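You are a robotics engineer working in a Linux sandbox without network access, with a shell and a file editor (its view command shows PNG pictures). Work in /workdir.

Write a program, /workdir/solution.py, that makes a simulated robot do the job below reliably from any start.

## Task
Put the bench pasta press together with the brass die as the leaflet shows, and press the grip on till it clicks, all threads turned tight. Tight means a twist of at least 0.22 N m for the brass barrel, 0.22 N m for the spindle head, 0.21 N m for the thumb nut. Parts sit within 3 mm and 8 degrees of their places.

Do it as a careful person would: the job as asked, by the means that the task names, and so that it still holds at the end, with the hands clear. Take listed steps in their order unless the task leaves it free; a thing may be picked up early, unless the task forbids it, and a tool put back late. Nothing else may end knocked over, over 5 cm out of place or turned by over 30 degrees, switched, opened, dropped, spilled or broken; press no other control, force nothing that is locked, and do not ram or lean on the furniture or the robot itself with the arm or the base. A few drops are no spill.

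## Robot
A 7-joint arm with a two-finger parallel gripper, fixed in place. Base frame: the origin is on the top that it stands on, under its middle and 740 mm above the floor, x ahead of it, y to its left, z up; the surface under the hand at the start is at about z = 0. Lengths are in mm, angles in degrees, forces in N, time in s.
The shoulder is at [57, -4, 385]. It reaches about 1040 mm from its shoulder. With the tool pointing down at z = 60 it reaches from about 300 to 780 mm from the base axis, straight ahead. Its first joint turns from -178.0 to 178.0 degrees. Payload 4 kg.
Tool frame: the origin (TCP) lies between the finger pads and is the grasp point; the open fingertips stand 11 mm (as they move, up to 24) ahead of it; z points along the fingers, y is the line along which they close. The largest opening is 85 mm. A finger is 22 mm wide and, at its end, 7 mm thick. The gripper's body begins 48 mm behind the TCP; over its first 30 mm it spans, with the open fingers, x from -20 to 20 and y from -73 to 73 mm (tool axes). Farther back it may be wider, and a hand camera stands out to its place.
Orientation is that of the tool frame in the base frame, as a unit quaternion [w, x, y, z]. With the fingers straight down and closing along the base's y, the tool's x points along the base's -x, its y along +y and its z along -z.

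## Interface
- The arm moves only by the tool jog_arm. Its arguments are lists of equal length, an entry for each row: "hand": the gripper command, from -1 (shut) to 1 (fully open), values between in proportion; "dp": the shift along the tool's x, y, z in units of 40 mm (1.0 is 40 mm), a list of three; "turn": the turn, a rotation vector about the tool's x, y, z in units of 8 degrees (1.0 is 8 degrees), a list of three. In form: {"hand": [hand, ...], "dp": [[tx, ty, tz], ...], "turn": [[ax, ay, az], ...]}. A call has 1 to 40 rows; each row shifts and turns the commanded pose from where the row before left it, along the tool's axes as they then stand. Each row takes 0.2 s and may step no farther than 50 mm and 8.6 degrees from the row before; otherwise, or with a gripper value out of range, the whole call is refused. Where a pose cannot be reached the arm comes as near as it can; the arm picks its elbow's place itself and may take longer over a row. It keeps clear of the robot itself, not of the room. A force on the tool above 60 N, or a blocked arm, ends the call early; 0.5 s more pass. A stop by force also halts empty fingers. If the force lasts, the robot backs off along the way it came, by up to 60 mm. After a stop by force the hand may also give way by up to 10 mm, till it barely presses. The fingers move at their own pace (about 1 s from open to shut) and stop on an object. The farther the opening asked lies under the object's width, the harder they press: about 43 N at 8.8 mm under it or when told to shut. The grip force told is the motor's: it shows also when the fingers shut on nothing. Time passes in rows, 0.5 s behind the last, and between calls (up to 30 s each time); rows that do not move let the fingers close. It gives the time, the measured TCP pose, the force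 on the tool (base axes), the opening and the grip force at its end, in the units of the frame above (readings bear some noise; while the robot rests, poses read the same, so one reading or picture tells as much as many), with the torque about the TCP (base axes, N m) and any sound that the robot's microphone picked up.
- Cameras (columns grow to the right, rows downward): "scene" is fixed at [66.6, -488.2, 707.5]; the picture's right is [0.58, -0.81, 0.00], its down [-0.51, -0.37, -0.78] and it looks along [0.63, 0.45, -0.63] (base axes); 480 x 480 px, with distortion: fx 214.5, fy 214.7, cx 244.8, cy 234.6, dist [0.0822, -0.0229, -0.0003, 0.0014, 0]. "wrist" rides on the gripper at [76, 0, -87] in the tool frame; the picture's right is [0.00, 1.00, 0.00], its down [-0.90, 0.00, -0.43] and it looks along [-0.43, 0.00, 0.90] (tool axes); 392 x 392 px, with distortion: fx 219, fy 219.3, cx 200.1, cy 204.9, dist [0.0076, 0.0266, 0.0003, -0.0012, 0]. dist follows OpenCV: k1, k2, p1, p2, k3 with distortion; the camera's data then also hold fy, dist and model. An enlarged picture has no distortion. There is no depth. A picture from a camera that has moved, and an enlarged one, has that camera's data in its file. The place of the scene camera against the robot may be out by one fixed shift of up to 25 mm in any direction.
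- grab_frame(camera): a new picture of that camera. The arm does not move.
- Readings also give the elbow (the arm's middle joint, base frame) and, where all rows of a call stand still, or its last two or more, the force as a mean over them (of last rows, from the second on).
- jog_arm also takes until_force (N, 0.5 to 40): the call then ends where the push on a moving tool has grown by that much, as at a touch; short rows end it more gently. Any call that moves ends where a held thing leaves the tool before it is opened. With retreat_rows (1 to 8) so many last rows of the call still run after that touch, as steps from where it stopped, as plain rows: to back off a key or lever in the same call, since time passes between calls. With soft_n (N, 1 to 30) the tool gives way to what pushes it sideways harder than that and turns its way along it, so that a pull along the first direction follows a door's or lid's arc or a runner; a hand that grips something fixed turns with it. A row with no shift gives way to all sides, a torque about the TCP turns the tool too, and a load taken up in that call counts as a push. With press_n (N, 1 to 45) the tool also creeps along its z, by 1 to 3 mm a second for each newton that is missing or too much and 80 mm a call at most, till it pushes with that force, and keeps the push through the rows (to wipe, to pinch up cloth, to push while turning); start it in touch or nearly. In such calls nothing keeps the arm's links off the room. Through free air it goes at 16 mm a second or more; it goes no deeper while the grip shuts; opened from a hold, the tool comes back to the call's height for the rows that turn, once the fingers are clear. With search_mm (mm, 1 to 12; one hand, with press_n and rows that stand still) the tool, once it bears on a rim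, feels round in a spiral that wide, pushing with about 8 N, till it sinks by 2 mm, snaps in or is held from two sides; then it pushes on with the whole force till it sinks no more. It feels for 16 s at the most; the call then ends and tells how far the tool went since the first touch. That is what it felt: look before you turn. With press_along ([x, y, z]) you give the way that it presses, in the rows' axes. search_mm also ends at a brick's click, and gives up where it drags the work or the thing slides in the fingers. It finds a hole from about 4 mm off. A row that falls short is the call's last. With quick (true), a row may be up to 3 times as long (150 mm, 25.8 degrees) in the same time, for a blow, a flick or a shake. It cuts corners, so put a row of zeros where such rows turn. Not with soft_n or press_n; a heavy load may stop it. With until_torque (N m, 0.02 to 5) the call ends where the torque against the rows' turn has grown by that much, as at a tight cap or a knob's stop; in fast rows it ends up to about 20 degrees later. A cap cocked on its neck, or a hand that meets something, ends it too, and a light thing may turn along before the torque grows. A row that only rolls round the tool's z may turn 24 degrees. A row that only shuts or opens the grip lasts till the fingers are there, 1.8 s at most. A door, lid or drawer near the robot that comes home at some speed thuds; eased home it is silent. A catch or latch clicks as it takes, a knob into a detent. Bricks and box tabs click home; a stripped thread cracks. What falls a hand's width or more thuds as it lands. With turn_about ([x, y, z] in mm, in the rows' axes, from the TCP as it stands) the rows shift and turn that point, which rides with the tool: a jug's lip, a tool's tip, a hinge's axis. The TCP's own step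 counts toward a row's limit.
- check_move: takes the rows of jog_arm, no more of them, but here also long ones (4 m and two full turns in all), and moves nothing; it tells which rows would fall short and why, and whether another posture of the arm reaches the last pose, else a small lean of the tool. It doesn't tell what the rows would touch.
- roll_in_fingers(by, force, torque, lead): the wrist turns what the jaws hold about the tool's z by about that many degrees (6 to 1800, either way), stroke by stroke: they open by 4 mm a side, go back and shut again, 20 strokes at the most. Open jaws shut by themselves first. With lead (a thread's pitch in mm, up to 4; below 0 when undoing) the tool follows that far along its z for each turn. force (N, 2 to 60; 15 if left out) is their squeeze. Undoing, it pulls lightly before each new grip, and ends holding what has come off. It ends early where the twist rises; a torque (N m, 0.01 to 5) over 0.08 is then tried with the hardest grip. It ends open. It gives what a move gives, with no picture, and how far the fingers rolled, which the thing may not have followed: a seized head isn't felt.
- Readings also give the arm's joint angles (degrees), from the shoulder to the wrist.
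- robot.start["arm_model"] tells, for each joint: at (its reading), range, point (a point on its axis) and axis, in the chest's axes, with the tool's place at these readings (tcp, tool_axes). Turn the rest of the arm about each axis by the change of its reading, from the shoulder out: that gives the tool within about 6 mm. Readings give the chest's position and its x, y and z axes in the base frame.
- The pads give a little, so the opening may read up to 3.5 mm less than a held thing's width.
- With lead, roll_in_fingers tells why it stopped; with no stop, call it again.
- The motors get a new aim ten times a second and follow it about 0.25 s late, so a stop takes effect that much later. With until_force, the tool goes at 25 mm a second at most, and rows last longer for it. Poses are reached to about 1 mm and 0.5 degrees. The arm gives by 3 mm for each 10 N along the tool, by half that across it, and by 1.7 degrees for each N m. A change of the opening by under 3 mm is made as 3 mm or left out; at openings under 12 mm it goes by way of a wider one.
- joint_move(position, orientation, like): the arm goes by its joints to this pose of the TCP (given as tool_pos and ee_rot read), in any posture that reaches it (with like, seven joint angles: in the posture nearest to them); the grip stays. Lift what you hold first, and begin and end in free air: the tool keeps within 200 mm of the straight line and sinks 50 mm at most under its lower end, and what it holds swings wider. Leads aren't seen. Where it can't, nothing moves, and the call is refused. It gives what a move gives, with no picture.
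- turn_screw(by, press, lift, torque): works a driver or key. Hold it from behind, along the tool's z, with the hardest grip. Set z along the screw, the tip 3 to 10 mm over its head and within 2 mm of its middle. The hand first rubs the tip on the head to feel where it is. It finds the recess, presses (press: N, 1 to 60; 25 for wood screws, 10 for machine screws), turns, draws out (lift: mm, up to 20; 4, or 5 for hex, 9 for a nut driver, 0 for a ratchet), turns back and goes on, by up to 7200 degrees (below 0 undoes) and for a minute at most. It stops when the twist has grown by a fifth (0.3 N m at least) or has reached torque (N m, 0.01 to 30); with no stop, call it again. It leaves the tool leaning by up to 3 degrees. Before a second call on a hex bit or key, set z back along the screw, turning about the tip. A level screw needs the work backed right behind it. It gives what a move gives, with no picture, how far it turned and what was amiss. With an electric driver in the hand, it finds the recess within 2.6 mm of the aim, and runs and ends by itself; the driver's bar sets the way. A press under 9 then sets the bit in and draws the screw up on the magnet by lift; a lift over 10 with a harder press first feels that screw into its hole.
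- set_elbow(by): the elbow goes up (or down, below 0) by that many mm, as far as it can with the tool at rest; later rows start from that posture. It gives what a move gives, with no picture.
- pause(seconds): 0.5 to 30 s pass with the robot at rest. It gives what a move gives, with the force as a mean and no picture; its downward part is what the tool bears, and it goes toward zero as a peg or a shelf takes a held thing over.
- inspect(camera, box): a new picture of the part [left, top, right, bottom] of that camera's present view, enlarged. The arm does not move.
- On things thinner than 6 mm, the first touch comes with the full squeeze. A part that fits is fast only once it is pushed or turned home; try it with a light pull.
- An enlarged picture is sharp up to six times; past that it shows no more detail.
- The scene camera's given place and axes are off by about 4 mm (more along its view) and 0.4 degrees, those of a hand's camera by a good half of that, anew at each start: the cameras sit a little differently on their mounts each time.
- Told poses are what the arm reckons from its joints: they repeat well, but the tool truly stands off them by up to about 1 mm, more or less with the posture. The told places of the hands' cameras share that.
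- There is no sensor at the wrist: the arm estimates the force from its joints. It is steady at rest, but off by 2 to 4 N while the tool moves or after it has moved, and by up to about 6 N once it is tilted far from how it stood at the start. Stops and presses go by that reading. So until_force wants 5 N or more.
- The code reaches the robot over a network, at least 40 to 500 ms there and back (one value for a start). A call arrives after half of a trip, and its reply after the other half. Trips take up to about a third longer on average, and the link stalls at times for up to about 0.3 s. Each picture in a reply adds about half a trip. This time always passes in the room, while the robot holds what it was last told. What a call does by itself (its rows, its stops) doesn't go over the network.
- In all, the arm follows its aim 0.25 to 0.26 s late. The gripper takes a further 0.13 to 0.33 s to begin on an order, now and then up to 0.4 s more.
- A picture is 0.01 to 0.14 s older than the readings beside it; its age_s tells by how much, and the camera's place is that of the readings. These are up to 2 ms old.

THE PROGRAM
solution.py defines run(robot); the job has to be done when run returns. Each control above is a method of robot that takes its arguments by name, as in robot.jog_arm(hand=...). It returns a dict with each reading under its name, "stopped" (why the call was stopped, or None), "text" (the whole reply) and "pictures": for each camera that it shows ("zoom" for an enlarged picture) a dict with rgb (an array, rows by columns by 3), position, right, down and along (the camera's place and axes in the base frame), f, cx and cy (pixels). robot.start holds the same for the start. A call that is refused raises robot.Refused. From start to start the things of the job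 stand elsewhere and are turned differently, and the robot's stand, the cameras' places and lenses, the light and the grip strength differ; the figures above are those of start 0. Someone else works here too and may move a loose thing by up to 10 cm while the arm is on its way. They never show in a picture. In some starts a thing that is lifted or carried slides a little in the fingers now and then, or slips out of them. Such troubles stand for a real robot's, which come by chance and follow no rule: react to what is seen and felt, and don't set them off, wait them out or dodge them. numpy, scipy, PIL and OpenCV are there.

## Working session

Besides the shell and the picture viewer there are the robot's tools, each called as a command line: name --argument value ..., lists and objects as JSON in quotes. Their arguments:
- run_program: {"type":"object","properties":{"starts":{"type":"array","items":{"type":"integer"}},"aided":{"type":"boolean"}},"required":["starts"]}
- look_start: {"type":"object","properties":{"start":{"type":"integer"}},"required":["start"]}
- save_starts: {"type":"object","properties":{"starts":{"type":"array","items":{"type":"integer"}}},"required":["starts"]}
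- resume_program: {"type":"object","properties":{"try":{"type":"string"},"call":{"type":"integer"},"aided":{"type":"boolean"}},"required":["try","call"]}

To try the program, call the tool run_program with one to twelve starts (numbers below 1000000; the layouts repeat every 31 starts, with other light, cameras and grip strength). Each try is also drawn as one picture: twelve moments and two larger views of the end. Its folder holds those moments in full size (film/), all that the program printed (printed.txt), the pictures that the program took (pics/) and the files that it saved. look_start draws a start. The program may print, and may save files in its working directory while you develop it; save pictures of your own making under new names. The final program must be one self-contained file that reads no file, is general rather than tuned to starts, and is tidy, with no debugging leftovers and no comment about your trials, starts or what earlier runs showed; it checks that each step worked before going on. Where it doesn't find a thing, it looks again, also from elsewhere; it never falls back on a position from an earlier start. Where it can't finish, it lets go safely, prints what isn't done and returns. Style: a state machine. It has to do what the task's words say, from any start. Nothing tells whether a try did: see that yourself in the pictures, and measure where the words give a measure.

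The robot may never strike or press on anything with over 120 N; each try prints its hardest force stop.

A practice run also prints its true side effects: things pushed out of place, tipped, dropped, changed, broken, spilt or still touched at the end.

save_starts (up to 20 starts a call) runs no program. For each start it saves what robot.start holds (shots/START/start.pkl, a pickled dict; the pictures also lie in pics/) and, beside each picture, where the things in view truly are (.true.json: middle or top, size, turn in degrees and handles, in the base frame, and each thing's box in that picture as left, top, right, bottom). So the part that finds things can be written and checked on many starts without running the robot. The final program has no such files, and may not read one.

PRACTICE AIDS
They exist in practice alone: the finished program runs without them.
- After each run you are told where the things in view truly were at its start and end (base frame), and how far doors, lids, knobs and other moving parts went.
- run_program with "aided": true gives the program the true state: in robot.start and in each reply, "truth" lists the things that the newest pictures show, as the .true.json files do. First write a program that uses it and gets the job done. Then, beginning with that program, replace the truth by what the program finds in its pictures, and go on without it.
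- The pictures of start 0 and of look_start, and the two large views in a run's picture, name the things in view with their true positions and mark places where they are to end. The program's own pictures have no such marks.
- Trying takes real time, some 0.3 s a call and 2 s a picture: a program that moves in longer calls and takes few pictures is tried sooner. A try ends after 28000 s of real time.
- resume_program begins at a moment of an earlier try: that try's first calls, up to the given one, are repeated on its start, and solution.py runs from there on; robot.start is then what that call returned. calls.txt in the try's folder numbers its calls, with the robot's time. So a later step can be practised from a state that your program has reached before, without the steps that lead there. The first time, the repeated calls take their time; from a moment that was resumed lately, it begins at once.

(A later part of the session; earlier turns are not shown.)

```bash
            for side in (0, 120, 240):
                q, _ = self.model.postures([pose(stand.place + Z * 470, stand.pose[:3, :3] @ turn(Z, side + 90 + off) @ DOWN)
                                            for off in (-15, 0, 15)])
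                self.travel(q, self.model.effort(q, arm.joints))
                if LEAFLET not in bench.fixtures:
                    bench.fixtures[LEAFLET] = recognise_leaflet([arm.picture()], stand)
                    note('leaflet',SEEN[-1],[bench.fixtures[LEAFLET]],Fit(None,None),bench.fixtures[LEAFLET].middle)  #D
                self.sweep(found)
        for x, y in ((0, -60), (-260, -180), (260, -180), (260, 120), (-260, 120), (0, 150), (-450, 0), (450, 0)):
            if shape not in found:
                bench.upset.add(shape)
                self.look_at(Thing(shape, stand.pose @ pose((x, y, 0))), 380, 25)
                self.sweep(found)
        if shape in found:
            return State.LOCATE
        self.presume_mounted()
        raise Setback(f"the {shape.name} is nowhere on the table")

    def locate(self):
        """Measures the next part and its neighbours where they lie, from above and from one side."""
        arm, bench, shape = self.arm, self.bench, self.step.shape
        part = bench.loose[shape]
        if part.middle[2] > 70:
            self.presume_mounted()
            return State.CHECK
        self.look_at(part, 290, 10)
        found, self.last_seen = {}, part.middle
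        self.sweep(found, part.middle, 150)
        if shape not in found:
            del bench.loose[shape]
            raise Setback(f"the {shape.name} is no longer where it was")
        part = bench.loose[shape]
        if REST not in bench.fixtures or shape is CRANK:
            rest = recognise_rest(arm.picture(part.middle, 140), part.middle, bench.hiders(REST))
            bench.fixtures.update({REST: rest} if rest else {})
            if rest: note('rest',SEEN[-1],[rest],Fit(None,None),rest.middle)  #D
        views = [self.picture_of(part)]
        self.look_at(part, 200, 35, views)
        views.append(self.picture_of(part))
        part, result = refine(part, views, bench.hiders(shape, REST))
        for v in views: note('refine',v,[part],result,part.middle,round(angle_between(part.axis,Z)))  #D
        if result.score < 0.42:
            raise Setback(f"the {shape.name} doesn't show in the same place from both sides")
        bench.loose[shape] = part
        return State.TAKE

    def take(self):
        """Takes the next part in a hold in which it can be mounted, or else in one in which it can be laid better."""
        arm, bench, shape = self.arm, self.bench, self.step.shape
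        part = bench.loose[shape]
        if shape is not CRANK and abs(part.axis[2]) < 0.9:
            part = Thing(shape, pose(part.place, axes_from(part.axis, Z)))
        planner = Planner(self.model, bench.things(shape))
        seats = bench.seats(shape, self.step.rest)
        options = [(State.MOUNT, holds_on(shape), seats[0])]
        options += [(State.PARK, carrying_holds_on(shape), goals) for goals in bench.parking(part)]
        options.insert(1 if shape in bench.upset else len(options), (State.MOUNT, holds_on(shape), seats[-1]))
        for then, holds, goals in options:
            transfer = planner.transfer(part, holds, goals, self.shunned)
            if transfer:
                break
        else:
            raise Setback(f"the {shape.name} can't be reached")
        hold, reach = transfer.hold, transfer.take
        log('plan',then.name,round(transfer.cost,1),'w',hold.width,'open',reach.opening,'lean',round(angle_between(reach.tool[:3,2],-Z)),'pitch',round(angle_between(hold.tool[:3,2],-Z)),hold.tool[:3,3],round(hold.cost,1))  #D
        arm.set_opening(reach.opening)
        self.go_near(reach.tool @ pose(-Z * STAND_OFF), reach.posture)
        grasp = self.confirm_place(part) @ reach.tool
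        arm.glide(grasp @ pose(-Z * STAND_OFF * 0.7))
        arm.glide(grasp, 25, until_force=10)
        self.held_width = hold.width
        if gap(arm.tool, grasp)[0] < 3.5:
            arm.set_opening(hold.width - 12)
        if not self.holding():
            self.shunned.append(grasp)
            self.back_out(reach.opening)
            raise Setback(f"the fingers did not get hold of the {shape.name}")
        self.held = Thing(shape, inverse(hold.tool))
        del bench.loose[shape]
        arm.glide(pose(Z * 10) @ arm.aim, 50)
        self.clear_away()
        self.measure_held()
        return then

    def confirm_place(self, part):
        """Looks at a part once more before the fingers go in; gives the small motion that it is off by."""
        view, hiders = self.picture_of(part), self.bench.hiders(part.shape, REST)
        result = fit([part], [view], pose(part.middle), [3, 3, 0, 0, 0, 3], 3, hiders)
        other, other_fit = recognise(view, part.middle, [part.shape], self.bench.upset) or (part, result)
        note('confirm',view,[part.moved(result.motion)],result,carry(result.motion,part.middle)-part.middle,other.middle-part.middle,round(other_fit.score,2))  #D
        moved = math.dist(other.middle, part.middle) > 5 and other_fit.evidence > 1.2 * result.evidence
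        if moved or result.score < 0.42 or math.dist(carry(result.motion, part.middle), part.middle) > 5:
            raise Setback(f"the {part.shape.name} has been moved")
        return result.motion

    def park(self):
        """Lays the held part on a free piece of the table."""
        arm, bench, shape = self.arm, self.bench, self.held.shape
        reach = self.bring_over(bench.parking(self.in_hand), 25)
        goal = reach.tool @ self.held.pose
        self.measure_held()
        arm.glide(pose(Z * 12) @ goal @ self.hold.tool)
        arm.glide(pose(-Z * 4) @ goal @ self.hold.tool, 12, until_force=6)
        if not self.holding():
            raise Setback(f"the {shape.name} has left the fingers")
        bench.loose[shape] = Thing(shape, goal)
        bench.upset.add(shape)
        self.back_out(reach.opening)
        self.setbacks[len(self.secured)] += 1
        return State.LOCATE if self.setbacks[len(self.secured)] <= self.PATIENCE else State.GIVE_UP

    def mount(self):
        """Sets the held part on the press; it is let go only when it has gone all the way on."""
        arm, bench, step = self.arm, self.bench, self.step
        rise = step.entry + HOVER - step.rest
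        reach = self.bring_over(bench.seats(step.shape, step.rest), rise)
        seat = reach.tool @ self.held.pose
        mouth = seat[:3, 3] + Z * (step.entry - step.rest)
        below = [bench.mounted[CRANK]] if step.shape is GRIP else bench.stack[-2:]
        for _ in range(3):
            view = arm.picture(mouth + Z * (HOVER / 2 + step.shape.height / 4), max(45, 1.3 * step.shape.radius))
            self.measure_held(view)
            goal = pose(self.sight_stack(view, mouth, below)) @ seat @ self.hold.tool
            far, wide = gap(arm.tool @ self.held.pose, pose(Z * rise) @ goal @ self.held.pose)
            log('off',round(far,1),round(wide,1))  #D
            if far < 3 and wide < 2.5:
                break
            arm.glide(pose(Z * rise) @ goal, 30)
        arm.heard = ""
        stopped = arm.glide(pose(Z * (rise - HOVER + 4)) @ goal, 25, until_force=10)
        if not stopped:
            arm.glide(pose(-Z * (0 if step.slides_home else 3)) @ goal, 12, until_force=8)
        log('depth',self.in_hand.place[2]-step.rest)  #D
        if self.holding() and self.in_hand.place[2] > step.rest + 2.3:
            arm.jog(np.zeros((4, 6)), press_n=11, search_mm=3, press_along=(-arm.tool[2, :3]).tolist())
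            log('depth after search',self.in_hand.place[2]-step.rest)  #D
            if step.slides_home and self.in_hand.place[2] < step.entry - 10:
                arm.glide(pose(Z * (step.rest - self.in_hand.place[2])) @ arm.aim, 25, until_force=8)
        self.measure_held()
        if self.in_hand.place[2] > step.rest + (10 if step.slides_home else 3.2):
            arm.glide(pose(Z * (step.entry + HOVER - self.in_hand.place[2])) @ arm.aim, 30)
            raise Setback(f"the {step.shape.name} did not go on")
        self.presume_mounted(seat)
        self.back_out(reach.opening)
        return State.CHECK

    def check(self):
        """Looks whether the top part of the press sits in its place."""
        bench, views = self.bench, []
        part = bench.stack[-1]
        shape, step = part.shape, STEP_OF[part.shape]
        for _ in range(3):
            self.look_at(part, 170, 10 if shape is PISTON else 35, views)
            views.append(self.picture_of(part))
            seen, result = measure_mounted(part, views, bench.hiders(shape))
            off, lean = seen.place - part.place, angle_between(seen.axis, Z)
            note('check',views[-1],[seen],result,off,round(lean,1),round(wrap(bearing(seen.pose[:3,0])-bearing(part.pose[:3,0])),1))  #D
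            if result.score > 0.4 and np.hypot(*off[:2]) < 3 and -step.rest + step.home - 3 < off[2] < 2.5 and lean < 11:
                if shape is HEAD:
                    self.sight_square([self.arm.picture(carry(part.pose, SQUARE.middle), 22)])
                if shape is CRANK:
                    part.pose[:3, :3] = seen.pose[:3, :3]
                if shape is NUT and NUT in self.secured:
                    self.sight_crank()
                if step.thread is None and shape is not GRIP:
                    self.secured.add(shape)
                self.checked, self.shunned, self.last_seen = True, [], None
                return self.next_task()
        del bench.mounted[shape]
        self.secured.discard(shape)
        bench.upset.add(shape)
        if result.score > 0.5:
            bench.loose[shape], self.checked = seen, True
            self.setbacks[len(self.secured)] += 1
            return State.TAKE
        self.last_seen = part.middle
        raise Setback(f"the {shape.name} is not on the press")

    def sight_crank(self):
        """Measures which way the crank points now that the nut holds it level."""
        crank = self.bench.mounted[CRANK]
        crank.pose[:3, :3] = axes_from(Z, crank.pose[:3, 0])
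        view = self.picture_of(crank)
        result = fit([crank], [view], crank.pose, [1, 1, 0.5, 0, 0, 6], 5, self.bench.hiders(CRANK))
        crank.pose[:3, :3] = result.motion[:3, :3] @ crank.pose[:3, :3]
        note('crank',view,[crank],result,round(wrap(bearing(crank.pose[:3,0])-bearing(self.bench.stand.pose[:3,0])),1))  #D

    def fasten(self):
        """Screws the top part tight; the head is first turned back so that the crank will point as the leaflet shows."""
        part = self.bench.stack[-1]
        back = 0.0
        if part.shape is HEAD:
            back = (bearing(self.bench.stand.pose[:3, 0]) + HEAD_TRAVEL - bearing(part.pose[:3, 0]) + 3) % 90 - 3
            log('back',back)  #D
        self.checked = False
        if not self.screw(part, back):
            raise Setback(f"the {part.shape.name} did not come tight")
        part.pose[2, 3] = STEP_OF[part.shape].home
        self.secured.add(part.shape)
        return State.CHECK

    def press(self):
        """Presses the grip on with the shut fingers till it clicks, then makes sure that the threads are still tight."""
        arm, grip = self.arm, self.bench.mounted[GRIP]
        clicked = lambda: "snap" in arm.heard or "click" in arm.heard
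        self.checked = False
        if not clicked():
            arm.set_opening(0)
            touch = grip.place + Z * (GRIP.height + fingertip(0))
            q, _ = self.model.postures([pose(touch + Z * 30, turn(Z, side) @ DOWN) for side in range(0, 360, 30)])
            self.travel(q, self.model.effort(q, arm.joints))
            above = pose(touch + self.sight_stack(self.picture_of(grip), grip.middle, [grip]) + Z * 8, arm.aim[:3, :3])
            arm.glide(above)
            if not arm.glide(pose(-Z * 18) @ above, 10, until_force=6):
                raise Setback("the fingers did not meet the grip")
            for push in (12, 20, 28, 36, 45):
                if not clicked():
                    arm.jog(np.zeros((6, 6)), press_n=push)
            if not clicked():
                arm.glide(pose(-Z * 2.5) @ arm.aim, 5)
            arm.glide(pose(Z * 30) @ above, 40)
            if not clicked():
                raise Setback("the grip did not click")
        grip.pose[2, 3] = STEP_OF[GRIP].home
        if not self.screw(self.bench.mounted[NUT]):
            raise Setback("the threads did not come tight again")
        self.secured.add(GRIP)
        return State.CHECK

    def recover(self):
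        """Finds out whether the hand still holds its part, and gets it clear of things."""
        arm = self.arm
        arm.call("pause", seconds=2)
        if self.held and not self.holding():
            part, self.held = self.in_hand, None
            self.bench.upset.add(part.shape)
            self.last_seen, self.checked = part.middle, False
            seat = self.bench.seats(part.shape, 0)[0][0]
            if math.dist(part.place[:2], seat[:2, 3]) < 15 and part.place[2] > 80:
                self.presume_mounted()
            arm.set_opening(self.held_width + 11)
        if self.router().tool_room(arm.tool[None])[0] < (8 if self.held else 20):
            self.clear_away()
        if self.held:
            return State.MOUNT if self.setbacks[len(self.secured)] % 3 and self.held_width > 10 else State.PARK
        return self.next_task()

    def finish(self):
        self.clear_away()
        print("The press is together: its threads are tight and the grip has clicked on.")
        return State.DONE

    def give_up(self):
        """Lays down what the hand holds, gets clear, and tells what is not done."""
        with suppress(Setback):
            if self.held and self.holding():
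                self.park()
        with suppress(Setback):
            self.clear_away()
        missing = [step.shape.name for step in STEPS if step.shape not in self.secured]
        print(f"Not done: {', '.join(missing)}; {self.trouble}.")
        return State.DONE


def run(robot):
    Job(robot).run()
E
cat >> src/35_find.py <<'E'
def measure_mounted(part, views, hiders):
    """Fits a part on the press, where it may also sit high or askew; gives it, and the Fit."""
    starts = [(part, 1, 0.0)]
    if len(views) > 1:
        starts += [(part.moved(pose(Z * rise)), 4, 0.08) for rise in (8, 18, 32, 48)]
        starts += [(part.moved(pose(Z * 10) @ about(part.place, turn(heading(side), 14))), 4, 0.08) for side in range(0, 360, 90)]
    if part.shape is CRANK:
        starts.append((part.moved(about(part.place, turn(part.pose[:3, 1], 7))), 1, 0.0))
    tries = []
    for start, give, doubt in starts:
        result = fit([start], views, start.pose, [give, give, 2 + give, 2 * give, 2 * give, 3], 1.5 + give, hiders)
        tries.append((result.score - doubt, start.moved(result.motion), result))
    return max(tries, key=lambda entry: entry[0])[1:]


E
cat > src/55_debug.py <<'E'
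import pickle, os  #D
def note(tag,view,things,result,*more):  #D
    log(tag,view.n,things[-1].shape.name,'score',round(result.score,2),'len',round(result.length),*more)  #D
    os.makedirs('dbg',exist_ok=True)  #D
    im=np.ascontiguousarray((255*(view.rgb[...,::-1]/255.)**.8).astype('u1')); im[view.blocked>0]//=2  #D
    _,px,_=view.trace(things,5/view.scale(things[-1].middle))  #D
    for p in px: cv2.circle(im,tuple(np.round(p*8).astype(int).tolist()),5,(0,255,0),-1,cv2.LINE_AA,3)  #D
    cv2.putText(im,f'{view.n} {tag} {result.score:.2f}',(3,14),0,.5,(0,255,255),1); cv2.imwrite(f'dbg/{view.n:03d}_{tag}.jpg',im)  #D
    pickle.dump(dict(png=cv2.imencode('.png',view.rgb)[1],focal=view.focal,centre=view.centre,camera=view.camera,blocked=np.packbits(view.blocked),tool=view.tool,opening=view.opening,things=[(t.shape.name,t.pose) for t in things],world=[(t.shape.name,t.pose) for t in JOB[0].bench.things()],held=JOB[0].held and (JOB[0].held.shape.name,JOB[0].held.pose,JOB[0].held_width)),open(f'dbg/{view.n:03d}_{tag}.pkl','wb'))  #D
JOB=[]  #D
class Pk(pickle.Pickler):  #D
    def persistent_id(self,o): return 'S'+o.name if isinstance(o,Shape) else 'R' if o is JOB[0].arm.robot else None  #D
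    def reducer_override(self,o):  #D
        if isinstance(o,type) and o.__name__ in globals() and globals()[o.__name__] is o and o.__module__==Shape.__module__: return (eval,(o.__name__,))  #D
        return NotImplemented  #D
def checkpoint(job,state):  #D
    JOB[:]=[job]; os.makedirs('dbg',exist_ok=True); T=lambda d:{k.name:v.pose for k,v in d.items()}; b=job.bench; a=job.arm  #D
    pickle.dump(dict(state=state.name,fixtures=T(b.fixtures),mounted=T(b.mounted),loose=T(b.loose),upset=[s.name for s in b.upset],secured=[s.name for s in job.secured],held=job.held and (job.held.shape.name,job.held.pose),job={k:getattr(job,k) for k in ('held_width','calibrated','checked','shunned','last_seen','setbacks')},arm={k:getattr(a,k) for k in ('asked_opening','aim','mount_error','heard')},joints=a.joints,start={k:v for k,v in a.robot.start.items() if k!='pictures'}|{'pictures':{'wrist':a.lens}} if COUNT[0]==0 else None),open(f'dbg/{COUNT[0]:03d}_ck_{state.name}.pkl','wb'))  #D
E
python - <<'E'
p='/workdir/src/55_debug.py'; s=open(p).read(); a=s.index('class Pk'); b=s.index('def checkpoint'); open(p,'w').write(s[:a]+s[b:])
p='/workdir/src/00_head.py'; s=open(p).read()
s=s.replace("import math\nfrom dataclasses import dataclass\n","import math\nfrom collections import Counter\nfrom contextlib import suppress\nfrom dataclasses import dataclass\nfrom enum import Enum, auto\n"); open(p,'w').write(s)
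p='/workdir/src/30_fit.py'; s=open(p).read()
s=s.replace('''    def shows(self, pixels):
        """Which of some pixels lie in the picture with nothing in their way."""''','''    def shows(self, pixels, mask=0):
        """Which of some pixels lie in the picture, with nothing in their way and outside a mask."""''').replace("(self.blocked[cells[:, 1], cells[:, 0]] == 0)","((self.blocked | mask)[cells[:, 1], cells[:, 0]] == 0)")
open(p,'w').write(s)
E
cat > dev/build.sh <<'E'
#!/bin/bash
# build.sh [extras]: debug build; build.sh final: stripped build
cd /workdir; cat src/*.py > lib.py
if [ "$1" = final ]; then grep -v '  #D$' lib.py > solution.py; else cat lib.py $@ > solution.py; fi
E
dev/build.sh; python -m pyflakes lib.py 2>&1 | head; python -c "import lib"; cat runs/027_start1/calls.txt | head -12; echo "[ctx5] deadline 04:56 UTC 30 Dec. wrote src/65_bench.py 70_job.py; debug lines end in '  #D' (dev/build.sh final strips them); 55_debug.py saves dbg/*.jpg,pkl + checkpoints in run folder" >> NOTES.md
```

```text
python3.13: No module named pyflakes
1 3.3 s joint_move
2 3.4 s inspect
3 11.8 s joint_move
4 11.9 s inspect
5 14.1 s joint_move
6 14.1 s inspect
7 19.8 s joint_move
8 19.9 s inspect
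9 30.3 s joint_move
10 30.3 s inspect
11 32.6 s jog_arm
12 34.4 s joint_move
```

```bash
cd /workdir; ls src; wc -l solution.py; python -c "import lib; print('ok')"
```

```text
00_head.py
10_shapes.py
20_kit.py
30_fit.py
35_find.py
40_kin.py
45_space.py
50_arm.py
55_debug.py
60_plan.py
65_bench.py
70_job.py
2035 solution.py
ok
```

run_program --starts '[1]'

```text
start 1: the program ran to its end; ended at 1264 s after 551 calls; force stops 0; side effects: none; picture: runs/028_start1/film.png
truly, at the start (base frame, mm): brass die middle [282.0, 270.0, 9.0], turned -134.0 degrees; piston middle [148.0, 403.0, 21.0], turned -80.0 degrees; crank arm middle [541.0, 183.0, 14.0], turned -12.0 degrees; brass barrel middle [354.0, 92.0, 33.0], turned -157.0 degrees; spindle head middle [495.0, 321.0, 19.0], turned 27.0 degrees; thumb nut middle [641.0, 144.0, 10.0], turned -93.0 degrees; wooden grip middle [750.0, 199.0, 13.0], turned 145.0 degrees; leaflet middle [370.0, 574.0, 133.0], turned -4.0 degrees; blue die middle [120.0, 210.0, 9.0], turned 0.0 degrees
truly, at the end (base frame, mm): crank arm middle [420.0, 270.0, 258.0], turned -46.0 degrees; brass barrel middle [390.0, 300.0, 138.0], turned 87.0 degrees; spindle head middle [390.0, 300.0, 220.0], turned -45.0 degrees; thumb nut middle [390.0, 300.0, 264.0], turned 155.0 degrees; wooden grip middle [452.0, 237.0, 280.0], turned -85.0 degrees
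157 85 MOUNT the brass barrel did not go on
177 93 MOUNT the arm did not take the posture asked
188 101 MOUNT the brass die doesn't show where it should be
203 104 PARK the arm was stopped on its way: the held thing left the tool; the commanded pose is now the measured one
276 142 MOUNT the arm was stopped on its way: the held thing left the tool; the commanded pose is now the measured one
341 177 MOUNT the arm was stopped on its way: the held thing left the tool; the commanded pose is now the measured one
583 271 TAKE the piston has been moved
The press is together: its threads are tight and the grip has clicked on.
```

```bash
cd /workdir; d=runs/028_start1; ls $d $d/dbg | head -20; grep -v '^>>' $d/log.txt | cut -c1-200 | head -150
```

```text
runs/028_start1:
calls.txt
dbg
film
film.png
log.txt
pics
printed.txt
solution.py

runs/028_start1/dbg:
000_ck_FIND_STAND.pkl
002_ck_CALIBRATE.pkl
012_cal.jpg
012_cal.pkl
012_ck_SURVEY.pkl
014_leaflet.jpg
014_leaflet.pkl
027_ck_LOCATE.pkl
033_refine.jpg
===== FIND_STAND 0 t 0.0 call 0
===== CALIBRATE 0 t 0.0 call 2
cal 12 stand score 0.63 len 7684 [-0.6  2.   1.8] [389.2 299.5  -0. ]
===== SURVEY 0 t 34.0 call 12
leaflet 14 leaflet score 0.0 len 0 [367.8 553.6 133.9]
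spot 16 [279.6 268.6  15. ] ('brass die', array([280.3, 269.9,   9. ]), 0.66, 112)
spot 17 [482.4 295.6  15. ] ('spindle head', array([492.9, 319.4,  19.3]), 0.62, 230)
spot 18 [146.7 402.   15. ] ('piston', array([146.1, 403.7,  21. ]), 0.81, 234)
spot 19 [564.8 176.9  15. ] ('crank arm', array([539.4, 181.6,  14. ]), 0.94, 351)
spot 20 [373.8 116.1  15. ] ('brass barrel', array([351.3,  91.3,  33.1]), 0.7, 255)
spot 21 [756.5 190.   15. ] ('wooden grip', array([748. , 197.3,  12.8]), 0.82, 112)
spot 22 [640.6 142.2  15. ] ('thumb nut', array([639.4, 142.5,   9.5]), 0.9, 87)
spot 23 [125.9 223.2  15. ] ('blue die', array([117.5, 210.5,   9. ]), 0.72, 102)
===== LOCATE 0 t 64.0 call 27
spot 30 [281.4 271.4  15. ] ('brass die', array([280.8, 269.9,   9. ]), 0.72, 129)
spot 31 [227.5 323.   15. ] None
rest? [([307.0, 362.0], 0.12, 540), ([359.0, 308.0], 0.15, 523), ([297.0, 280.0], 0.14, 341)]
refine 33 brass die score 0.88 len 825 [281.3 270.    9. ] 0
refine 35 brass die score 0.88 len 825 [281.3 270.    9. ] 0
===== TAKE 0 t 75.6 call 35
plan MOUNT 1.7 w 53 open 75.0 lean 0 pitch 0 [ 0.   0.  25.7] 1.4
confirm 39 brass die score 0.88 len 412 [ 0.3 -0.1  0. ] [ 0.3 -0.1 -0. ] 0.88
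held 45 brass die score 0.93 len 0 [0.93, 0.88, 0.86, 0.86, 0.24, 0.44] [0.6 0.4] [281.3 269.4  70.5]
===== MOUNT 0 t 90.6 call 45
held 49 brass die score 0.94 len 0 [0.94, 0.89, 0.87, 0.86, 0.33, 0.83] [0.3 0. ] [389.  299.9 111.8]
stack 49 stand score 0.65 len 648 [0.  0.2 0.3]
off 0.3 0.4
depth -0.4305082887084808
held 52 brass die score 0.89 len 0 [0.89, 0.46, 0.82, 0.83, 0.21, 0.37] [0.5 0.2] [389.6 300.4  94.7]
===== CHECK 1 t 105.5 call 54
check 57 brass die score 0.91 len 401 [0.7 0.9 0.1] 0.1 0.0
===== LOCATE 1 t 109.9 call 57
spot 60 [327.1  84.1  15. ] ('brass barrel', array([355.3,  92.4,  33.1]), 0.8, 192)
rest? [([379.0, 110.0], 0.0, 85), ([381.0, 102.0], 0.24, 175), ([418.0, 20.0], 0.01, 531)]
refine 62 brass barrel score 0.67 len 1056 [353.3  91.2  33.1] 97
refine 64 brass barrel score 0.67 len 1056 [353.3  91.2  33.1] 97
===== TAKE 1 t 116.8 call 64
plan MOUNT 2.8 w 54.8 open 76.8 lean 3 pitch 100 [ 7.7 -0.  44.6] 1.0
confirm 68 brass barrel score 0.7 len 987 [ 0.   0.6 -0. ] [0.  0.6 0. ] 0.7
held 74 brass barrel score 0.66 len 0 [0.66, 0.6, 0.33, 0.3, 0.2, 0.16] [0.6 0.4] [396.8 109.7 109.8]
===== MOUNT 1 t 139.7 call 74
REFUSED joint_move it found no way there; nothing moved
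held 81 brass barrel score 0.54 len 0 [0.54, 0.5, 0.2, 0.19, 0.27, 0.15] [1.8 0.9] [389.3 299.1 122.3]
stack 81 brass die score 0.63 len 412 [ 0.4 -0.7 -1. ]
off 1.8 1.2
depth -0.6717977963308499
held 84 brass barrel score 0.72 len 0 [0.6, 0.72, 0.7, 0.26, 0.65, 0.1] [11.5  6.9] [387.3 307.1 103.6]
SETBACK the brass barrel did not go on
===== RECOVER 1 t 157.2 call 85
===== MOUNT 1 t 161.3 call 87
REFUSED joint_move it found no way there; nothing moved
REFUSED joint_move it found no way there; nothing moved
SETBACK the arm did not take the posture asked
===== RECOVER 1 t 177.0 call 93
===== MOUNT 1 t 179.7 call 94
held 97 brass barrel score 0.39 len 0 [0.18, 0.16, 0.39, 0.19, 0.35, 0.13] [15.7 21.1] [404.  296.5 126.9]
stack 97 brass die score 0.78 len 401 [-0.1  0.5 -0.7]
off 15.6 20.9
held 99 brass barrel score 0.42 len 0 [0.27, 0.42, 0.2, 0.36, 0.4, 0.13] [13.   2.6] [393.  298.2 137.5]
stack 99 brass die score 0.43 len 840 [-0.6  0.6 -0.4]
off 14.3 3.0
held 101 brass barrel score 0.65 len 0 [0.65, 0.6, 0.64, 0.64, 0.31, 0.19] [3.  3.9] [387.7 298.7 127.5]
stack 101 brass die score 0.24 len 906 [ 0.5  0.  -0.6]
SETBACK the brass die doesn't show where it should be
===== RECOVER 1 t 188.0 call 101
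===== PARK 1 t 191.1 call 102
SETBACK the arm was stopped on its way: the held thing left the tool; the commanded pose is now the measured one
===== RECOVER 1 t 203.0 call 104
===== CHECK 1 t 207.3 call 106
check 108 brass die score 0.9 len 412 [-0.5  0.1  0.2] 0.3 0.0
===== SURVEY 1 t 213.6 call 108
spot 111 [480.8 295.8  15. ] ('spindle head', array([492.8, 319.3,  19.3]), 0.61, 224)
spot 112 [146.6 402.   15. ] ('piston', array([146.5, 404. ,  21. ]), 0.77, 218)
spot 113 [568.2 176.2  15. ] ('crank arm', array([539.7, 181.9,  14. ]), 0.94, 357)
spot 114 [756.6 190.5  15. ] ('wooden grip', array([748.1, 197.4,  12.8]), 0.79, 105)
spot 115 [640.5 142.2  15. ] ('thumb nut', array([639.5, 142.7,   9.5]), 0.88, 84)
spot 116 [126.  222.8  15. ] ('blue die', array([117.8, 210.8,   9. ]), 0.72, 105)
spot 119 [511.   35.4  15. ] ('brass barrel', array([503.7,  17.4,  33.1]), 0.58, 167)
===== LOCATE 1 t 234.2 call 121
spot 124 [516.   44.2  15. ] ('brass barrel', array([506. ,  19.4,  33.1]), 0.64, 167)
rest? [([557.0, 37.0], 0.02, 321), ([535.0, 71.0], 0.05, 345), ([515.0, 74.0], 0.02, 328)]
refine 126 brass barrel score 0.64 len 1748 [506.1  18.9  31.7] 97
refine 128 brass barrel score 0.64 len 1748 [506.1  18.9  31.7] 97
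===== TAKE 1 t 241.5 call 128
plan MOUNT 1.1 w 54.8 open 76.8 lean 47 pitch 50 [ 9.1 -0.  49.6] 0.9
confirm 134 brass barrel score 0.55 len 677 [-1.  -1.6  0. ] [-0.2  0.8  1.4] 0.58
held 140 brass barrel score 0.62 len 0 [0.62, 0.57, 0.56, 0.53, 0.53, 0.05] [3.3 5.3] [491.4 -24.5 107.1]
===== MOUNT 1 t 272.0 call 140
SETBACK the arm was stopped on its way: the held thing left the tool; the commanded pose is now the measured one
===== RECOVER 1 t 276.5 call 142
===== CHECK 1 t 280.8 call 144
check 146 brass die score 0.9 len 415 [-0.5  0.   0.3] 0.3 0.0
===== SURVEY 1 t 285.1 call 146
spot 149 [480.8 296.3  15. ] ('spindle head', array([493.1, 319.4,  19.3]), 0.6, 216)
spot 150 [147.2 404.2  15. ] ('piston', array([146.1, 404.5,  21. ]), 0.78, 218)
spot 151 [569.5 175.3  15. ] ('crank arm', array([539.6, 182.2,  14. ]), 0.93, 351)
spot 152 [348.7  56.6  15. ] ('brass barrel', array([386.1,  63.9,  33.1]), 0.64, 76)
spot 153 [755.5 191.5  15. ] ('wooden grip', array([748.1, 197.8,  12.8]), 0.85, 117)
spot 154 [641.2 142.7  15. ] ('thumb nut', array([639.5, 143. ,   9.5]), 0.89, 85)
spot 155 [127.1 223.1  15. ] ('blue die', array([117.7, 211.3,   9. ]), 0.72, 104)
===== LOCATE 1 t 305.7 call 159
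spot 162 [412.2  73.9  15. ] ('brass barrel', array([387.9,  64.1,  33.1]), 0.73, 177)
rest? [([368.0, 59.0], 0.25, 146), ([405.0, 108.0], 0.03, 404), ([361.0, 135.0], 0.01, 439)]
refine 164 brass barrel score 0.63 len 1219 [388.   64.2  33.1] 97
refine 166 brass barrel score 0.63 len 1219 [388.   64.2  33.1] 97
===== TAKE 1 t 315.7 call 166
plan MOUNT 1.3 w 54.8 open 76.8 lean 47 pitch 50 [ 9.1 -0.  49.6] 0.9
confirm 170 brass barrel score 0.6 len 673 [-1.5 -1.4  0. ] [-1.5 -1.4  0. ] 0.61
held 176 brass barrel score 0.69 len 0 [0.69, 0.64, 0.63, 0.62, 0.61, 0.5] [5.8 4. ] [343.2  42.8 104. ]
===== MOUNT 1 t 337.5 call 176
SETBACK the arm was stopped on its way: the held thing left the tool; the commanded pose is now the measured one
===== RECOVER 1 t 340.9 call 177
===== CHECK 1 t 345.0 call 179
check 182 brass die score 0.9 len 409 [-0.4  0.   0.2] 0.3 0.0
===== SURVEY 1 t 351.7 call 182
spot 185 [481.4 296.1  15. ] ('spindle head', array([492.9, 319.4,  19.3]), 0.6, 205)
spot 186 [147.6 403.9  15. ] ('piston', array([146.2, 403.7,  21. ]), 0.77, 214)
spot 187 [568.1 176.1  15. ] ('crank arm', array([539.5, 181.7,  14. ]), 0.94, 354)
spot 188 [398.7 118.1  15. ] ('brass barrel', array([384.7,  95.1,  33.1]), 0.74, 259)
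spot 189 [756.6 191.2  15. ] ('wooden grip', array([747.9, 197.3,  12.8]), 0.79, 103)
spot 190 [125.2 222.2  15. ] ('blue die', array([117.5, 210.6,   9. ]), 0.72, 103)
spot 191 [640.3 141.8  15. ] ('thumb nut', array([639.3, 142.5,   9.5]), 0.89, 85)
===== LOCATE 1 t 372.2 call 195
spot 198 [375.2  79.2  15. ] ('brass barrel', array([386.6,  95.5,  33.1]), 0.79, 336)
rest? [([369.0, 82.0], 0.42, 153), ([390.0, 145.0], 0.03, 375)]
refine 200 brass barrel score 0.69 len 1788 [386.7  95.4  33.1] 97
refine 202 brass barrel score 0.69 len 1788 [386.7  95.4  33.1] 97
===== TAKE 1 t 380.0 call 202
plan MOUNT 1.2 w 54.8 open 76.8 lean 47 pitch 50 [ 9.1 -0.  49.6] 0.9
confirm 207 brass barrel score 0.64 len 674 [-1.6 -1.  -0. ] [-1.6 -1.   0. ] 0.64
held 213 brass barrel score 0.7 len 0 [0.7, 0.65, 0.61, 0.62, 0.54, 0.55] [6.9 4.4] [351.9  60.3 102.9]
===== MOUNT 1 t 408.4 call 213
held 218 brass barrel score 0.59 len 0 [0.59, 0.54, 0.52, 0.52, 0.49, 0.36] [6.1 2.6] [393.1 300.  118.4]
stack 218 brass die score 0.56 len 965 [ 0.5 -0.3 -0.2]
off 6.5 2.5
held 220 brass barrel score 0.6 len 0 [0.6, 0.55, 0.52, 0.53, 0.47, 0.38] [2.2 0.5] [388.3 299.7 123.3]
stack 220 brass die score 0.58 len 1052 [ 0.6 -0.3  0.2]
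off 1.8 0.5
depth 1.0012410776724323
held 223 brass barrel score 0.71 len 0 [0.71, 0.66, 0.64, 0.65, 0.61, 0.62] [0.9 1.8] [391.8 298.6  97.4]
===== CHECK 2 t 427.9 call 225
check 228 brass barrel score 0.78 len 937 [-0.1 -0.3 -1.2] 0.5 -0.0
===== FASTEN 2 t 430.6 call 228
stack 232 brass barrel score 0.76 len 1045 [0.3 0.2 0.4]
===== CHECK 2 t 553.5 call 256
check 260 brass barrel score 0.79 len 945 [ 1.1  0.4 -0.2] 0.3 -0.0
===== LOCATE 2 t 563.5 call 260
spot 264 [146.3 403.3  15. ] ('piston', array([146.9, 402.8,  21. ]), 0.75, 194)
rest? [([220.0, 459.0], 0.07, 472), ([217.0, 480.0], 0.11, 419), ([240.0, 473.0], 0.01, 360)]
refine 266 piston score 0.78 len 1085 [146.8 402.9  21. ] 0
```

View /workdir/runs/028_start1/film.png

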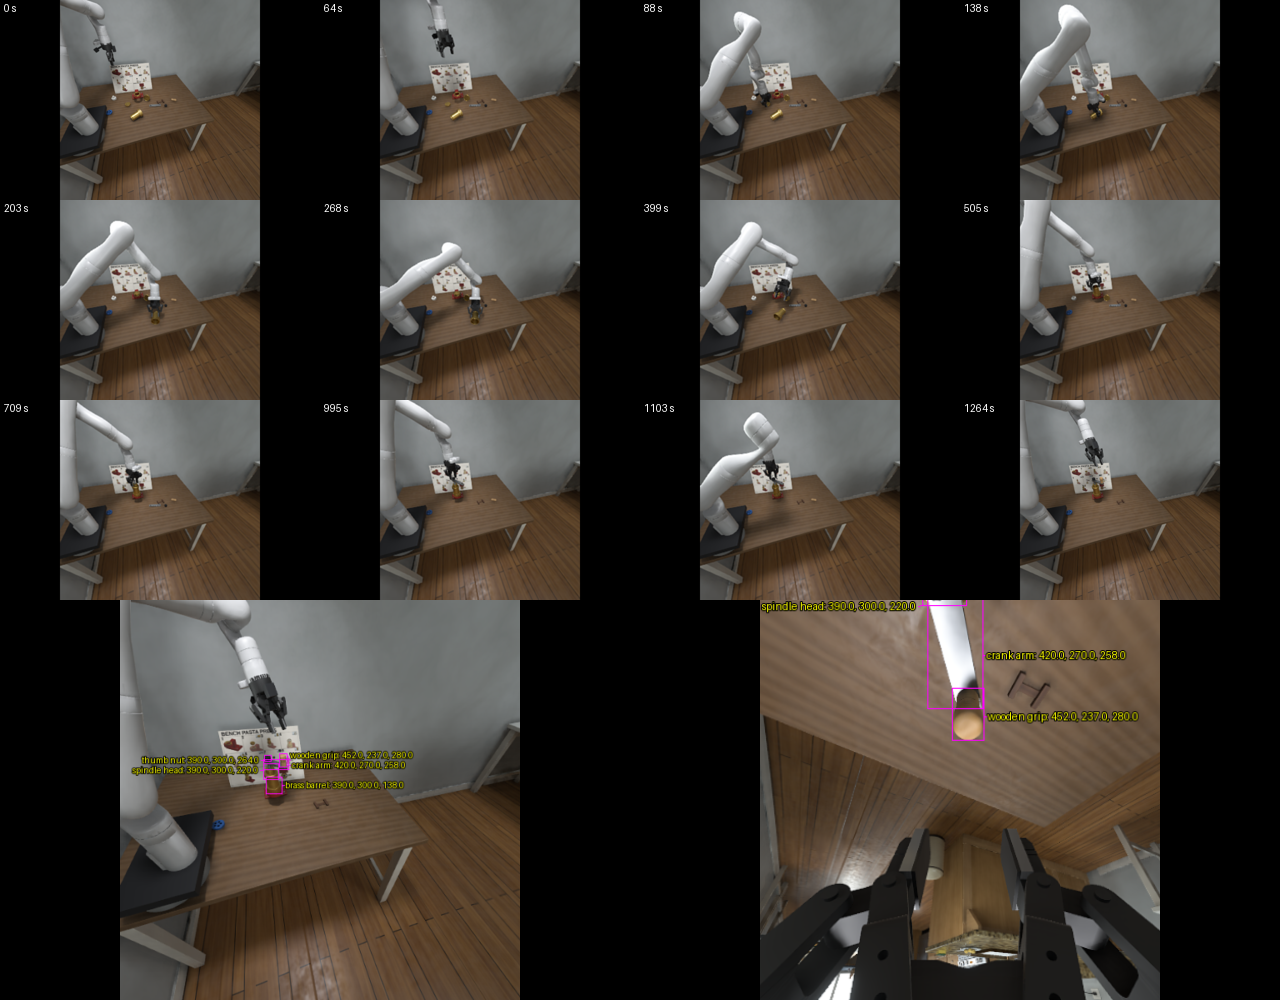

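```bash
cd /workdir; d=runs/028_start1; mkdir -p data/r028; cp -r $d/dbg $d/log.txt data/r028/; grep -v '^>>' $d/log.txt | cut -c1-170 | tail -n +151 | grep -v '^spot'; grep '^>>' $d/log.txt | awk '$2>=69 && $2<=104' | cut -c1-230
```

```text
refine 268 piston score 0.78 len 1085 [146.8 402.9  21. ] 0
===== TAKE 2 t 575.4 call 268
plan MOUNT 2.5 w 18 open 40.0 lean 0 pitch 0 [ 0.   0.  54.7] 1.6
confirm 271 piston score 0.0 len 562 [ 0.5 -1.6  0. ] [0. 0. 0.] 0.0
SETBACK the piston has been moved
===== RECOVER 2 t 582.8 call 271
===== LOCATE 2 t 585.6 call 272
rest? [([370.0, 306.0], 0.53, 94), ([364.0, 329.0], 0.34, 191), ([361.0, 340.0], 0.3, 225)]
refine 277 piston score 0.89 len 1011 [239.6 363.2  21. ] 0
refine 279 piston score 0.89 len 1011 [239.6 363.2  21. ] 0
===== TAKE 2 t 591.0 call 279
plan MOUNT 2.5 w 18 open 40.0 lean 0 pitch 0 [ 0.   0.  54.7] 1.6
confirm 282 piston score 0.79 len 561 [-0.2  0.1 -0. ] [-0.2  0.1  0. ] 0.79
held 288 piston score 0.83 len 0 [0.83, 0.78, 0.76, 0.76, 0.74, 0.74] [0.5 0.3] [239.1 362.8  69.8]
===== MOUNT 2 t 605.0 call 288
held 292 piston score 0.8 len 0 [0.8, 0.4, 0.73, 0.38, 0.7, 0.36] [1.  0.3] [388.6 298.5 197.5]
stack 292 brass barrel score 0.79 len 591 [ 0.4  0.3 -0.5]
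off 1.7 0.4
depth 0.013348337411628108
held 295 piston score 0.81 len 0 [0.81, 0.75, 0.73, 0.72, 0.71, 0.35] [0.2 0.3] [389.7 300.3 157.8]
===== CHECK 3 t 620.6 call 297
check 299 piston score 0.87 len 398 [ 0.1 -0.5 -0.8] 0.1 0.0
===== LOCATE 3 t 622.6 call 299
rest? [([490.0, 319.0], 0.13, 428), ([403.0, 364.0], 0.36, 209), ([501.0, 301.0], 0.11, 340)]
refine 305 spindle head score 0.6 len 1997 [493.3 319.9  19.3] 111
refine 307 spindle head score 0.6 len 1997 [493.3 319.9  19.3] 111
===== TAKE 3 t 628.6 call 307
plan MOUNT 2.4 w 39 open 61.0 lean 31 pitch 80 [10.3 -0.  37.4] 1.3
confirm 311 spindle head score 0.55 len 976 [ 0.6  0.6 -0. ] [0.6 0.6 0. ] 0.56
held 317 spindle head score 0.69 len 0 [0.69, 0.64, 0.39, 0.23, 0.2, 0.22] [1.7 0.6] [474.3 282.3 105. ]
===== MOUNT 3 t 646.5 call 317
held 321 spindle head score 0.77 len 0 [0.77, 0.72, 0.71, 0.2, 0.54, 0.13] [4.5 4.9] [387.5 301.7 193.8]
stack 321 piston score 0.73 len 208 [-0.   0.1 -0. ]
off 5.0 4.9
held 323 spindle head score 0.76 len 0 [0.76, 0.71, 0.69, 0.21, 0.1, 0.2] [0.3 0.1] [388.8 300.1 197.9]
stack 323 piston score 0.66 len 464 [-0.3  0.2 -0.1]
off 0.4 0.3
depth 0.7474043949901557
held 326 spindle head score 0.71 len 0 [0.71, 0.66, 0.64, 0.22, 0.35, 0.16] [1.  0.3] [389.5 299.5 179.5]
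===== CHECK 4 t 666.9 call 328
check 332 spindle head score 0.69 len 894 [ 0.  -0.1 -0.3] 0.5 -0.0
stack 333 spindle head score 0.71 len 302 [ 0.9 -0.3  0.2]
square [[11, 8], [11, 10], [64, 44], [64, 44], [64, 45], [63, 45], [62, 45], [25, 59], [5, 81]] stand -0.3
===== FASTEN 4 t 672.2 call 333
back 51.52244070142797
stack 336 spindle head score 0.79 len 862 [ 0.2 -0.1 -0.1]
===== CHECK 4 t 815.6 call 361
check 366 spindle head score 0.74 len 895 [ 0.5 -0.3 -0.9] 0.3 -0.0
stack 367 spindle head score 0.73 len 301 [1.2 0.2 0.1]
square [[14, -7], [71, 42], [82, 44], [82, 44], [82, 44], [82, 45], [83, 45], [83, 45], [13, 82]] stand -0.3
===== LOCATE 4 t 823.1 call 367
rest? [([607.0, 216.0], 0.56, 508), ([576.0, 224.0], 0.18, 411), ([530.0, 197.0], 0.23, 383)]
refine 374 crank arm score 0.87 len 1213 [540.4 182.7  11.9] 1
refine 376 crank arm score 0.87 len 1213 [540.4 182.7  11.9] 1
===== TAKE 4 t 832.6 call 376
plan PARK 3.0 w 8 open 30.0 lean 1 pitch 0 [88.   0.  38.3] 3.0
confirm 379 crank arm score 0.77 len 576 [0.  1.2 0. ] [0.2 0.3 2.1] 0.82
held 385 crank arm score 0.92 len 0 [0.92, 0.87, 0.85, 0.85, 0.48, 0.82] [1.7 0.4] [498.  191.9  70.6]
===== PARK 4 t 851.2 call 385
held 387 crank arm score 0.87 len 0 [0.87, 0.82, 0.8, 0.8, 0.36, 0.77] [0.4 0.5] [498.2  47.8  25.2]
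===== LOCATE 4 t 859.4 call 391
rest? [([531.0, 43.0], 0.13, 339), ([550.0, 60.0], 0.11, 467), ([566.0, 43.0], 0.0, 490)]
refine 396 crank arm score 0.78 len 1199 [527.4  18.2  14. ] 0
refine 398 crank arm score 0.78 len 1199 [527.4  18.2  14. ] 0
===== TAKE 4 t 866.0 call 398
plan MOUNT 0.9 w 24 open 46.0 lean 0 pitch 0 [18.   0.  26.9] 0.9
confirm 402 crank arm score 0.91 len 513 [ 0.4 -0.2 -0. ] [ 0.4 -0.2 -0. ] 0.91
held 408 crank arm score 0.89 len 0 [0.89, 0.84, 0.82, 0.82, 0.63, 0.52] [2. 1.] [498.3  47.3  68.8]
===== MOUNT 4 t 895.4 call 408
held 411 crank arm score 0.91 len 0 [0.91, 0.86, 0.84, 0.79, 0.48, 0.26] [0.3 0.9] [388.9 299.8 276.6]
stack 411 spindle head score 0.75 len 650 [0.6 0.4 0.1]
off 1.1 0.9
depth 5.803855946617773
depth after search -0.8291027282492678
held 415 crank arm score 0.91 len 0 [0.91, 0.86, 0.84, 0.84, 0.45, 0.72] [1.4 4.3] [389.5 299.6 244.7]
===== CHECK 5 t 910.1 call 417
check 419 crank arm score 0.91 len 586 [0.2 1.  0.2] 7.8 -0.4
===== LOCATE 5 t 912.5 call 419
rest? [([731.0, 200.0], 0.03, 519), ([608.0, 217.0], 0.67, 425), ([660.0, 185.0], 0.0, 392)]
rest 424 crank rest score 0.0 len 0 [607.8 217.3   6. ]
refine 425 thumb nut score 0.76 len 349 [640.7 143.7   8. ] 1
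refine 427 thumb nut score 0.76 len 349 [640.7 143.7   8. ] 1
===== TAKE 5 t 918.9 call 427
plan MOUNT 1.3 w 27.6 open 49.6 lean 1 pitch 0 [ 0.   0.  28.7] 1.3
confirm 430 thumb nut score 0.73 len 169 [-0.3 -0.4  0. ] [0.  0.2 1.5] 0.72
held 436 thumb nut score 0.81 len 0 [0.81, 0.76, 0.64, 0.73, 0.6, 0.7] [0.9 0.1] [640.9 144.2  70. ]
===== MOUNT 5 t 930.6 call 436
held 439 thumb nut score 0.61 len 0 [0.61, 0.45, 0.5, 0.53, 0.52, 0.5] [1.4 0.4] [388.8 298.1 277. ]
stack 439 crank arm score 0.68 len 556 [-0.3  0.1 -0.1]
off 1.6 0.3
depth 0.22533842556691752
held 442 thumb nut score 0.55 len 0 [0.55, 0.5, 0.35, 0.46, 0.29, 0.44] [0.5 0.4] [389.2 299.9 259.7]
===== CHECK 6 t 945.6 call 444
check 446 thumb nut score 0.81 len 171 [ 0.2  0.  -0.3] 0.9 -0.0
===== FASTEN 6 t 947.8 call 446
stack 449 thumb nut score 0.89 len 169 [ 0.8 -0.2 -0.1]
===== CHECK 6 t 1152.0 call 491
check 495 thumb nut score 0.8 len 172 [-0.1 -0.4 -1.4] 0.8 -0.0
crank 496 crank arm score 0.93 len 463 -45.8
===== LOCATE 6 t 1158.8 call 496
refine 501 wooden grip score 0.81 len 423 [749.1 198.9  12.4] 86
refine 503 wooden grip score 0.81 len 423 [749.1 198.9  12.4] 86
===== TAKE 6 t 1168.3 call 503
plan MOUNT 2.2 w 26.5 open 48.5 lean 16 pitch 80 [17.9  4.8 43.3] 1.3
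confirm 506 wooden grip score 0.91 len 181 [ 0.4  0.1 -0. ] [ 0.5 -0.1  0.4] 0.89
held 512 wooden grip score 0.92 len 0 [0.92, 0.87, 0.85, 0.85, 0.36, 0.63] [1.6 0.7] [727.2 212.9  81.2]
===== MOUNT 6 t 1183.7 call 512
held 515 wooden grip score 0.97 len 0 [0.97, 0.92, 0.53, 0.9, 0.45, 0.44] [1.7 3.3] [451.3 236.6 283.7]
stack 515 crank arm score 0.85 len 186 [ 0.9 -0.4 -0.4]
off 1.0 3.2
held 517 wooden grip score 0.97 len 0 [0.97, 0.53, 0.53, 0.91, 0.5, 0.44] [0.3 0.1] [451.3 236.  284.6]
stack 517 crank arm score 0.89 len 181 [ 0.8  0.  -0.2]
off 0.4 0.2
depth -1.9102814564387813
held 520 wooden grip score 0.97 len 0 [0.97, 0.92, 0.9, 0.9, 0.47, 0.71] [0.5 0.1] [451.3 236.4 254.7]
===== CHECK 7 t 1204.9 call 522
check 524 wooden grip score 0.96 len 184 [ 1.   0.7 -1.3] 0.6 0.0
===== PRESS 7 t 1207.0 call 524
stack 529 wooden grip score 0.93 len 153 [ 0.6  0.7 -0.3]
stack 538 thumb nut score 0.85 len 171 [ 0.9  0.  -0.2]
===== CHECK 7 t 1259.0 call 544
check 547 wooden grip score 0.96 len 184 [ 1.5  1.1 -0.6] 0.2 -0.0
===== FINISH 7 t 1262.4 call 547
>> 69 jog_arm {} 1 133.4 [356.7, 93.4, 79.8] [0.3, -0.1, -1.9] 0.02 78.0 [-3, 46, -29, 129, 62, 24, -56] {}
>> 70 jog_arm {'until_force': 10} 8 135.6 [355.4, 92.6, 40.9] [1.1, -0.4, 0.8] 0.16 78.0 [4, 51, -18, 129, 73, 15, -66] {}
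>> 71 jog_arm {} 3 137.4 [355.5, 92.7, 41.1] [1.2, -0.3, 0.8] 0.18 54.0 [4, 50, -18, 129, 73, 15, -67] {}
>> 72 jog_arm {} 1 138.1 [355.6, 92.9, 51.7] [-0.6, 1.4, -6.5] -0.16 54.0 [2, 49, -21, 129, 70, 17, -63] {}
>> 73 jog_arm {} 5 139.7 [355.0, 92.9, 112.2] [1.0, 0.4, -6.8] -0.1 54.0 [-8, 42, -35, 129, 54, 28, -49] {}
>> 75 joint_move {} 0 141.5 [354.5, 92.5, 163.1] [1.0, 0.6, -5.8] -0.24 54.0 [-15, 36, -45, 127, 43, 37, -40] {}
>> 76 joint_move {} 0 145.0 [227.6, 172.9, 161.6] [-0.4, -0.3, -7.9] 0.08 54.0 [-13, 60, -29, 112, -11, 61, -21] {}
>> 77 jog_arm {} 5 146.6 [276.2, 254.4, 186.8] [-2.9, -1.0, -8.3] -0.46 54.0 [-19, 77, -33, 104, -29, 67, -22] {}
>> 78 joint_move {} 0 147.9 [275.8, 254.3, 186.6] [-2.8, -0.8, -8.2] -0.51 54.0 [-12, 73, -22, 105, -38, 73, -13] {}
>> 79 jog_arm {} 5 149.5 [392.5, 292.2, 168.4] [-4.6, 1.7, -9.0] -0.8 54.0 [-20, 89, -26, 97, -56, 74, -10] {}
>> 80 joint_move {} 0 150.7 [391.7, 293.0, 168.2] [-3.8, -1.1, -8.2] -0.73 54.0 [-12, 86, -16, 97, -64, 84, -5] {}
>> 82 jog_arm {'until_force': 10} 2 152.4 [391.6, 292.1, 161.3] [-3.1, -1.4, -8.1] -0.62 54.0 [-12, 88, -16, 96, -64, 85, -4] {}
>> 83 jog_arm {'until_force': 8} 10 155.4 [392.1, 292.4, 141.1] [-3.4, 0.7, -4.7] -0.74 54.0 [-12, 90, -16, 93, -64, 85, -4] {'stopped': 'stopped in row 10: the force on the tool changed by as much as was asked; the commanded pose
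>> 85 jog_arm {} 4 157.2 [391.8, 291.7, 161.9] [-3.2, -0.5, -9.0] -0.69 54.0 [-13, 88, -16, 96, -64, 85, -4] {}
>> 86 pause {'seconds': 2} 0 159.8 [391.5, 291.9, 161.1] [-3.1, -0.4, -9.1] -0.69 54.0 [-13, 88, -16, 96, -64, 85, -4] {}
>> 87 jog_arm {} 5 161.3 [391.5, 291.4, 221.6] [-2.5, -1.9, -8.8] -0.6 54.0 [-14, 80, -18, 103, -65, 84, -5] {}
>> 88 joint_move {} 0 164.0 [391.8, 291.5, 501.5] [-3.8, -0.7, -8.1] -0.95 54.0 [-20, 41, -28, 113, -76, 90, -32] {}
>> 89 joint_move {} 0 166.5 [539.1, 138.6, 747.6] [-3.2, -1.2, -7.8] -0.63 54.0 [-22, 10, -2, 75, -75, 89, -33] {}
>> 90 joint_move {} 0 171.2 [398.8, 200.2, 517.8] [-0.2, 0.6, -6.4] -0.11 54.0 [32, 10, -1, 75, 3, 94, -5] {}
>> 91 jog_arm {} 8 173.4 [426.2, 218.2, 594.9] [0.3, 1.0, -5.7] -0.19 54.0 [51, 10, -11, 75, 44, 97, 7] {}
>> 92 joint_move {} 0 174.5 [426.0, 218.0, 594.9] [1.9, 1.7, -6.2] -0.36 54.0 [55, 10, -5, 75, 43, 97, 8] {}
>> 93 jog_arm {} 7 177.0 [384.0, 323.9, 773.1] [0.1, -0.9, -4.8] -0.05 54.0 [63, 12, -30, 74, 87, 105, 22] {}
>> 94 pause {'seconds': 2} 0 179.7 [384.1, 324.0, 772.6] [-0.3, -1.7, -5.4] 0.03 54.0 [63, 12, -30, 74, 87, 105, 22] {}
>> 95 joint_move {} 0 181.9 [406.0, 433.2, 407.1] [-1.1, -0.7, -6.9] 0.1 54.0 [76, 46, -14, 90, 82, 98, 9] {}
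>> 96 joint_move {} 0 184.2 [378.7, 302.1, 162.4] [0.2, -0.8, -5.6] -0.03 54.0 [87, 80, 0, 106, 78, 92, -5] {}
>> 98 jog_arm {} 4 186.2 [379.3, 302.0, 167.1] [4.4, 0.9, -4.8] -0.39 53.3 [80, 64, -7, 116, 82, 79, 0] {}
>> 100 jog_arm {} 3 188.0 [377.6, 302.3, 159.1] [0.4, -1.7, 5.0] -0.05 53.3 [79, 64, -8, 116, 83, 78, 0] {}
>> 102 pause {'seconds': 2} 0 191.1 [377.6, 302.4, 159.1] [0.2, -1.9, 4.5] -0.06 53.3 [79, 64, -8, 116, 83, 78, 0] {}
>> 103 joint_move {} 0 192.3 [377.7, 302.0, 209.1] [-0.2, 0.1, -6.1] -0.09 53.3 [78, 56, -9, 118, 81, 79, 5] {}
>> 104 joint_move {} 0 203.0 [508.2, 20.6, 74.8] [1.8, 0.2, -1.1] -0.15 43.2 [19, 56, 2, 93, 28, 50, -146] {'stopped': 'the held thing left the tool; the commanded pose is now the measured one'}
```

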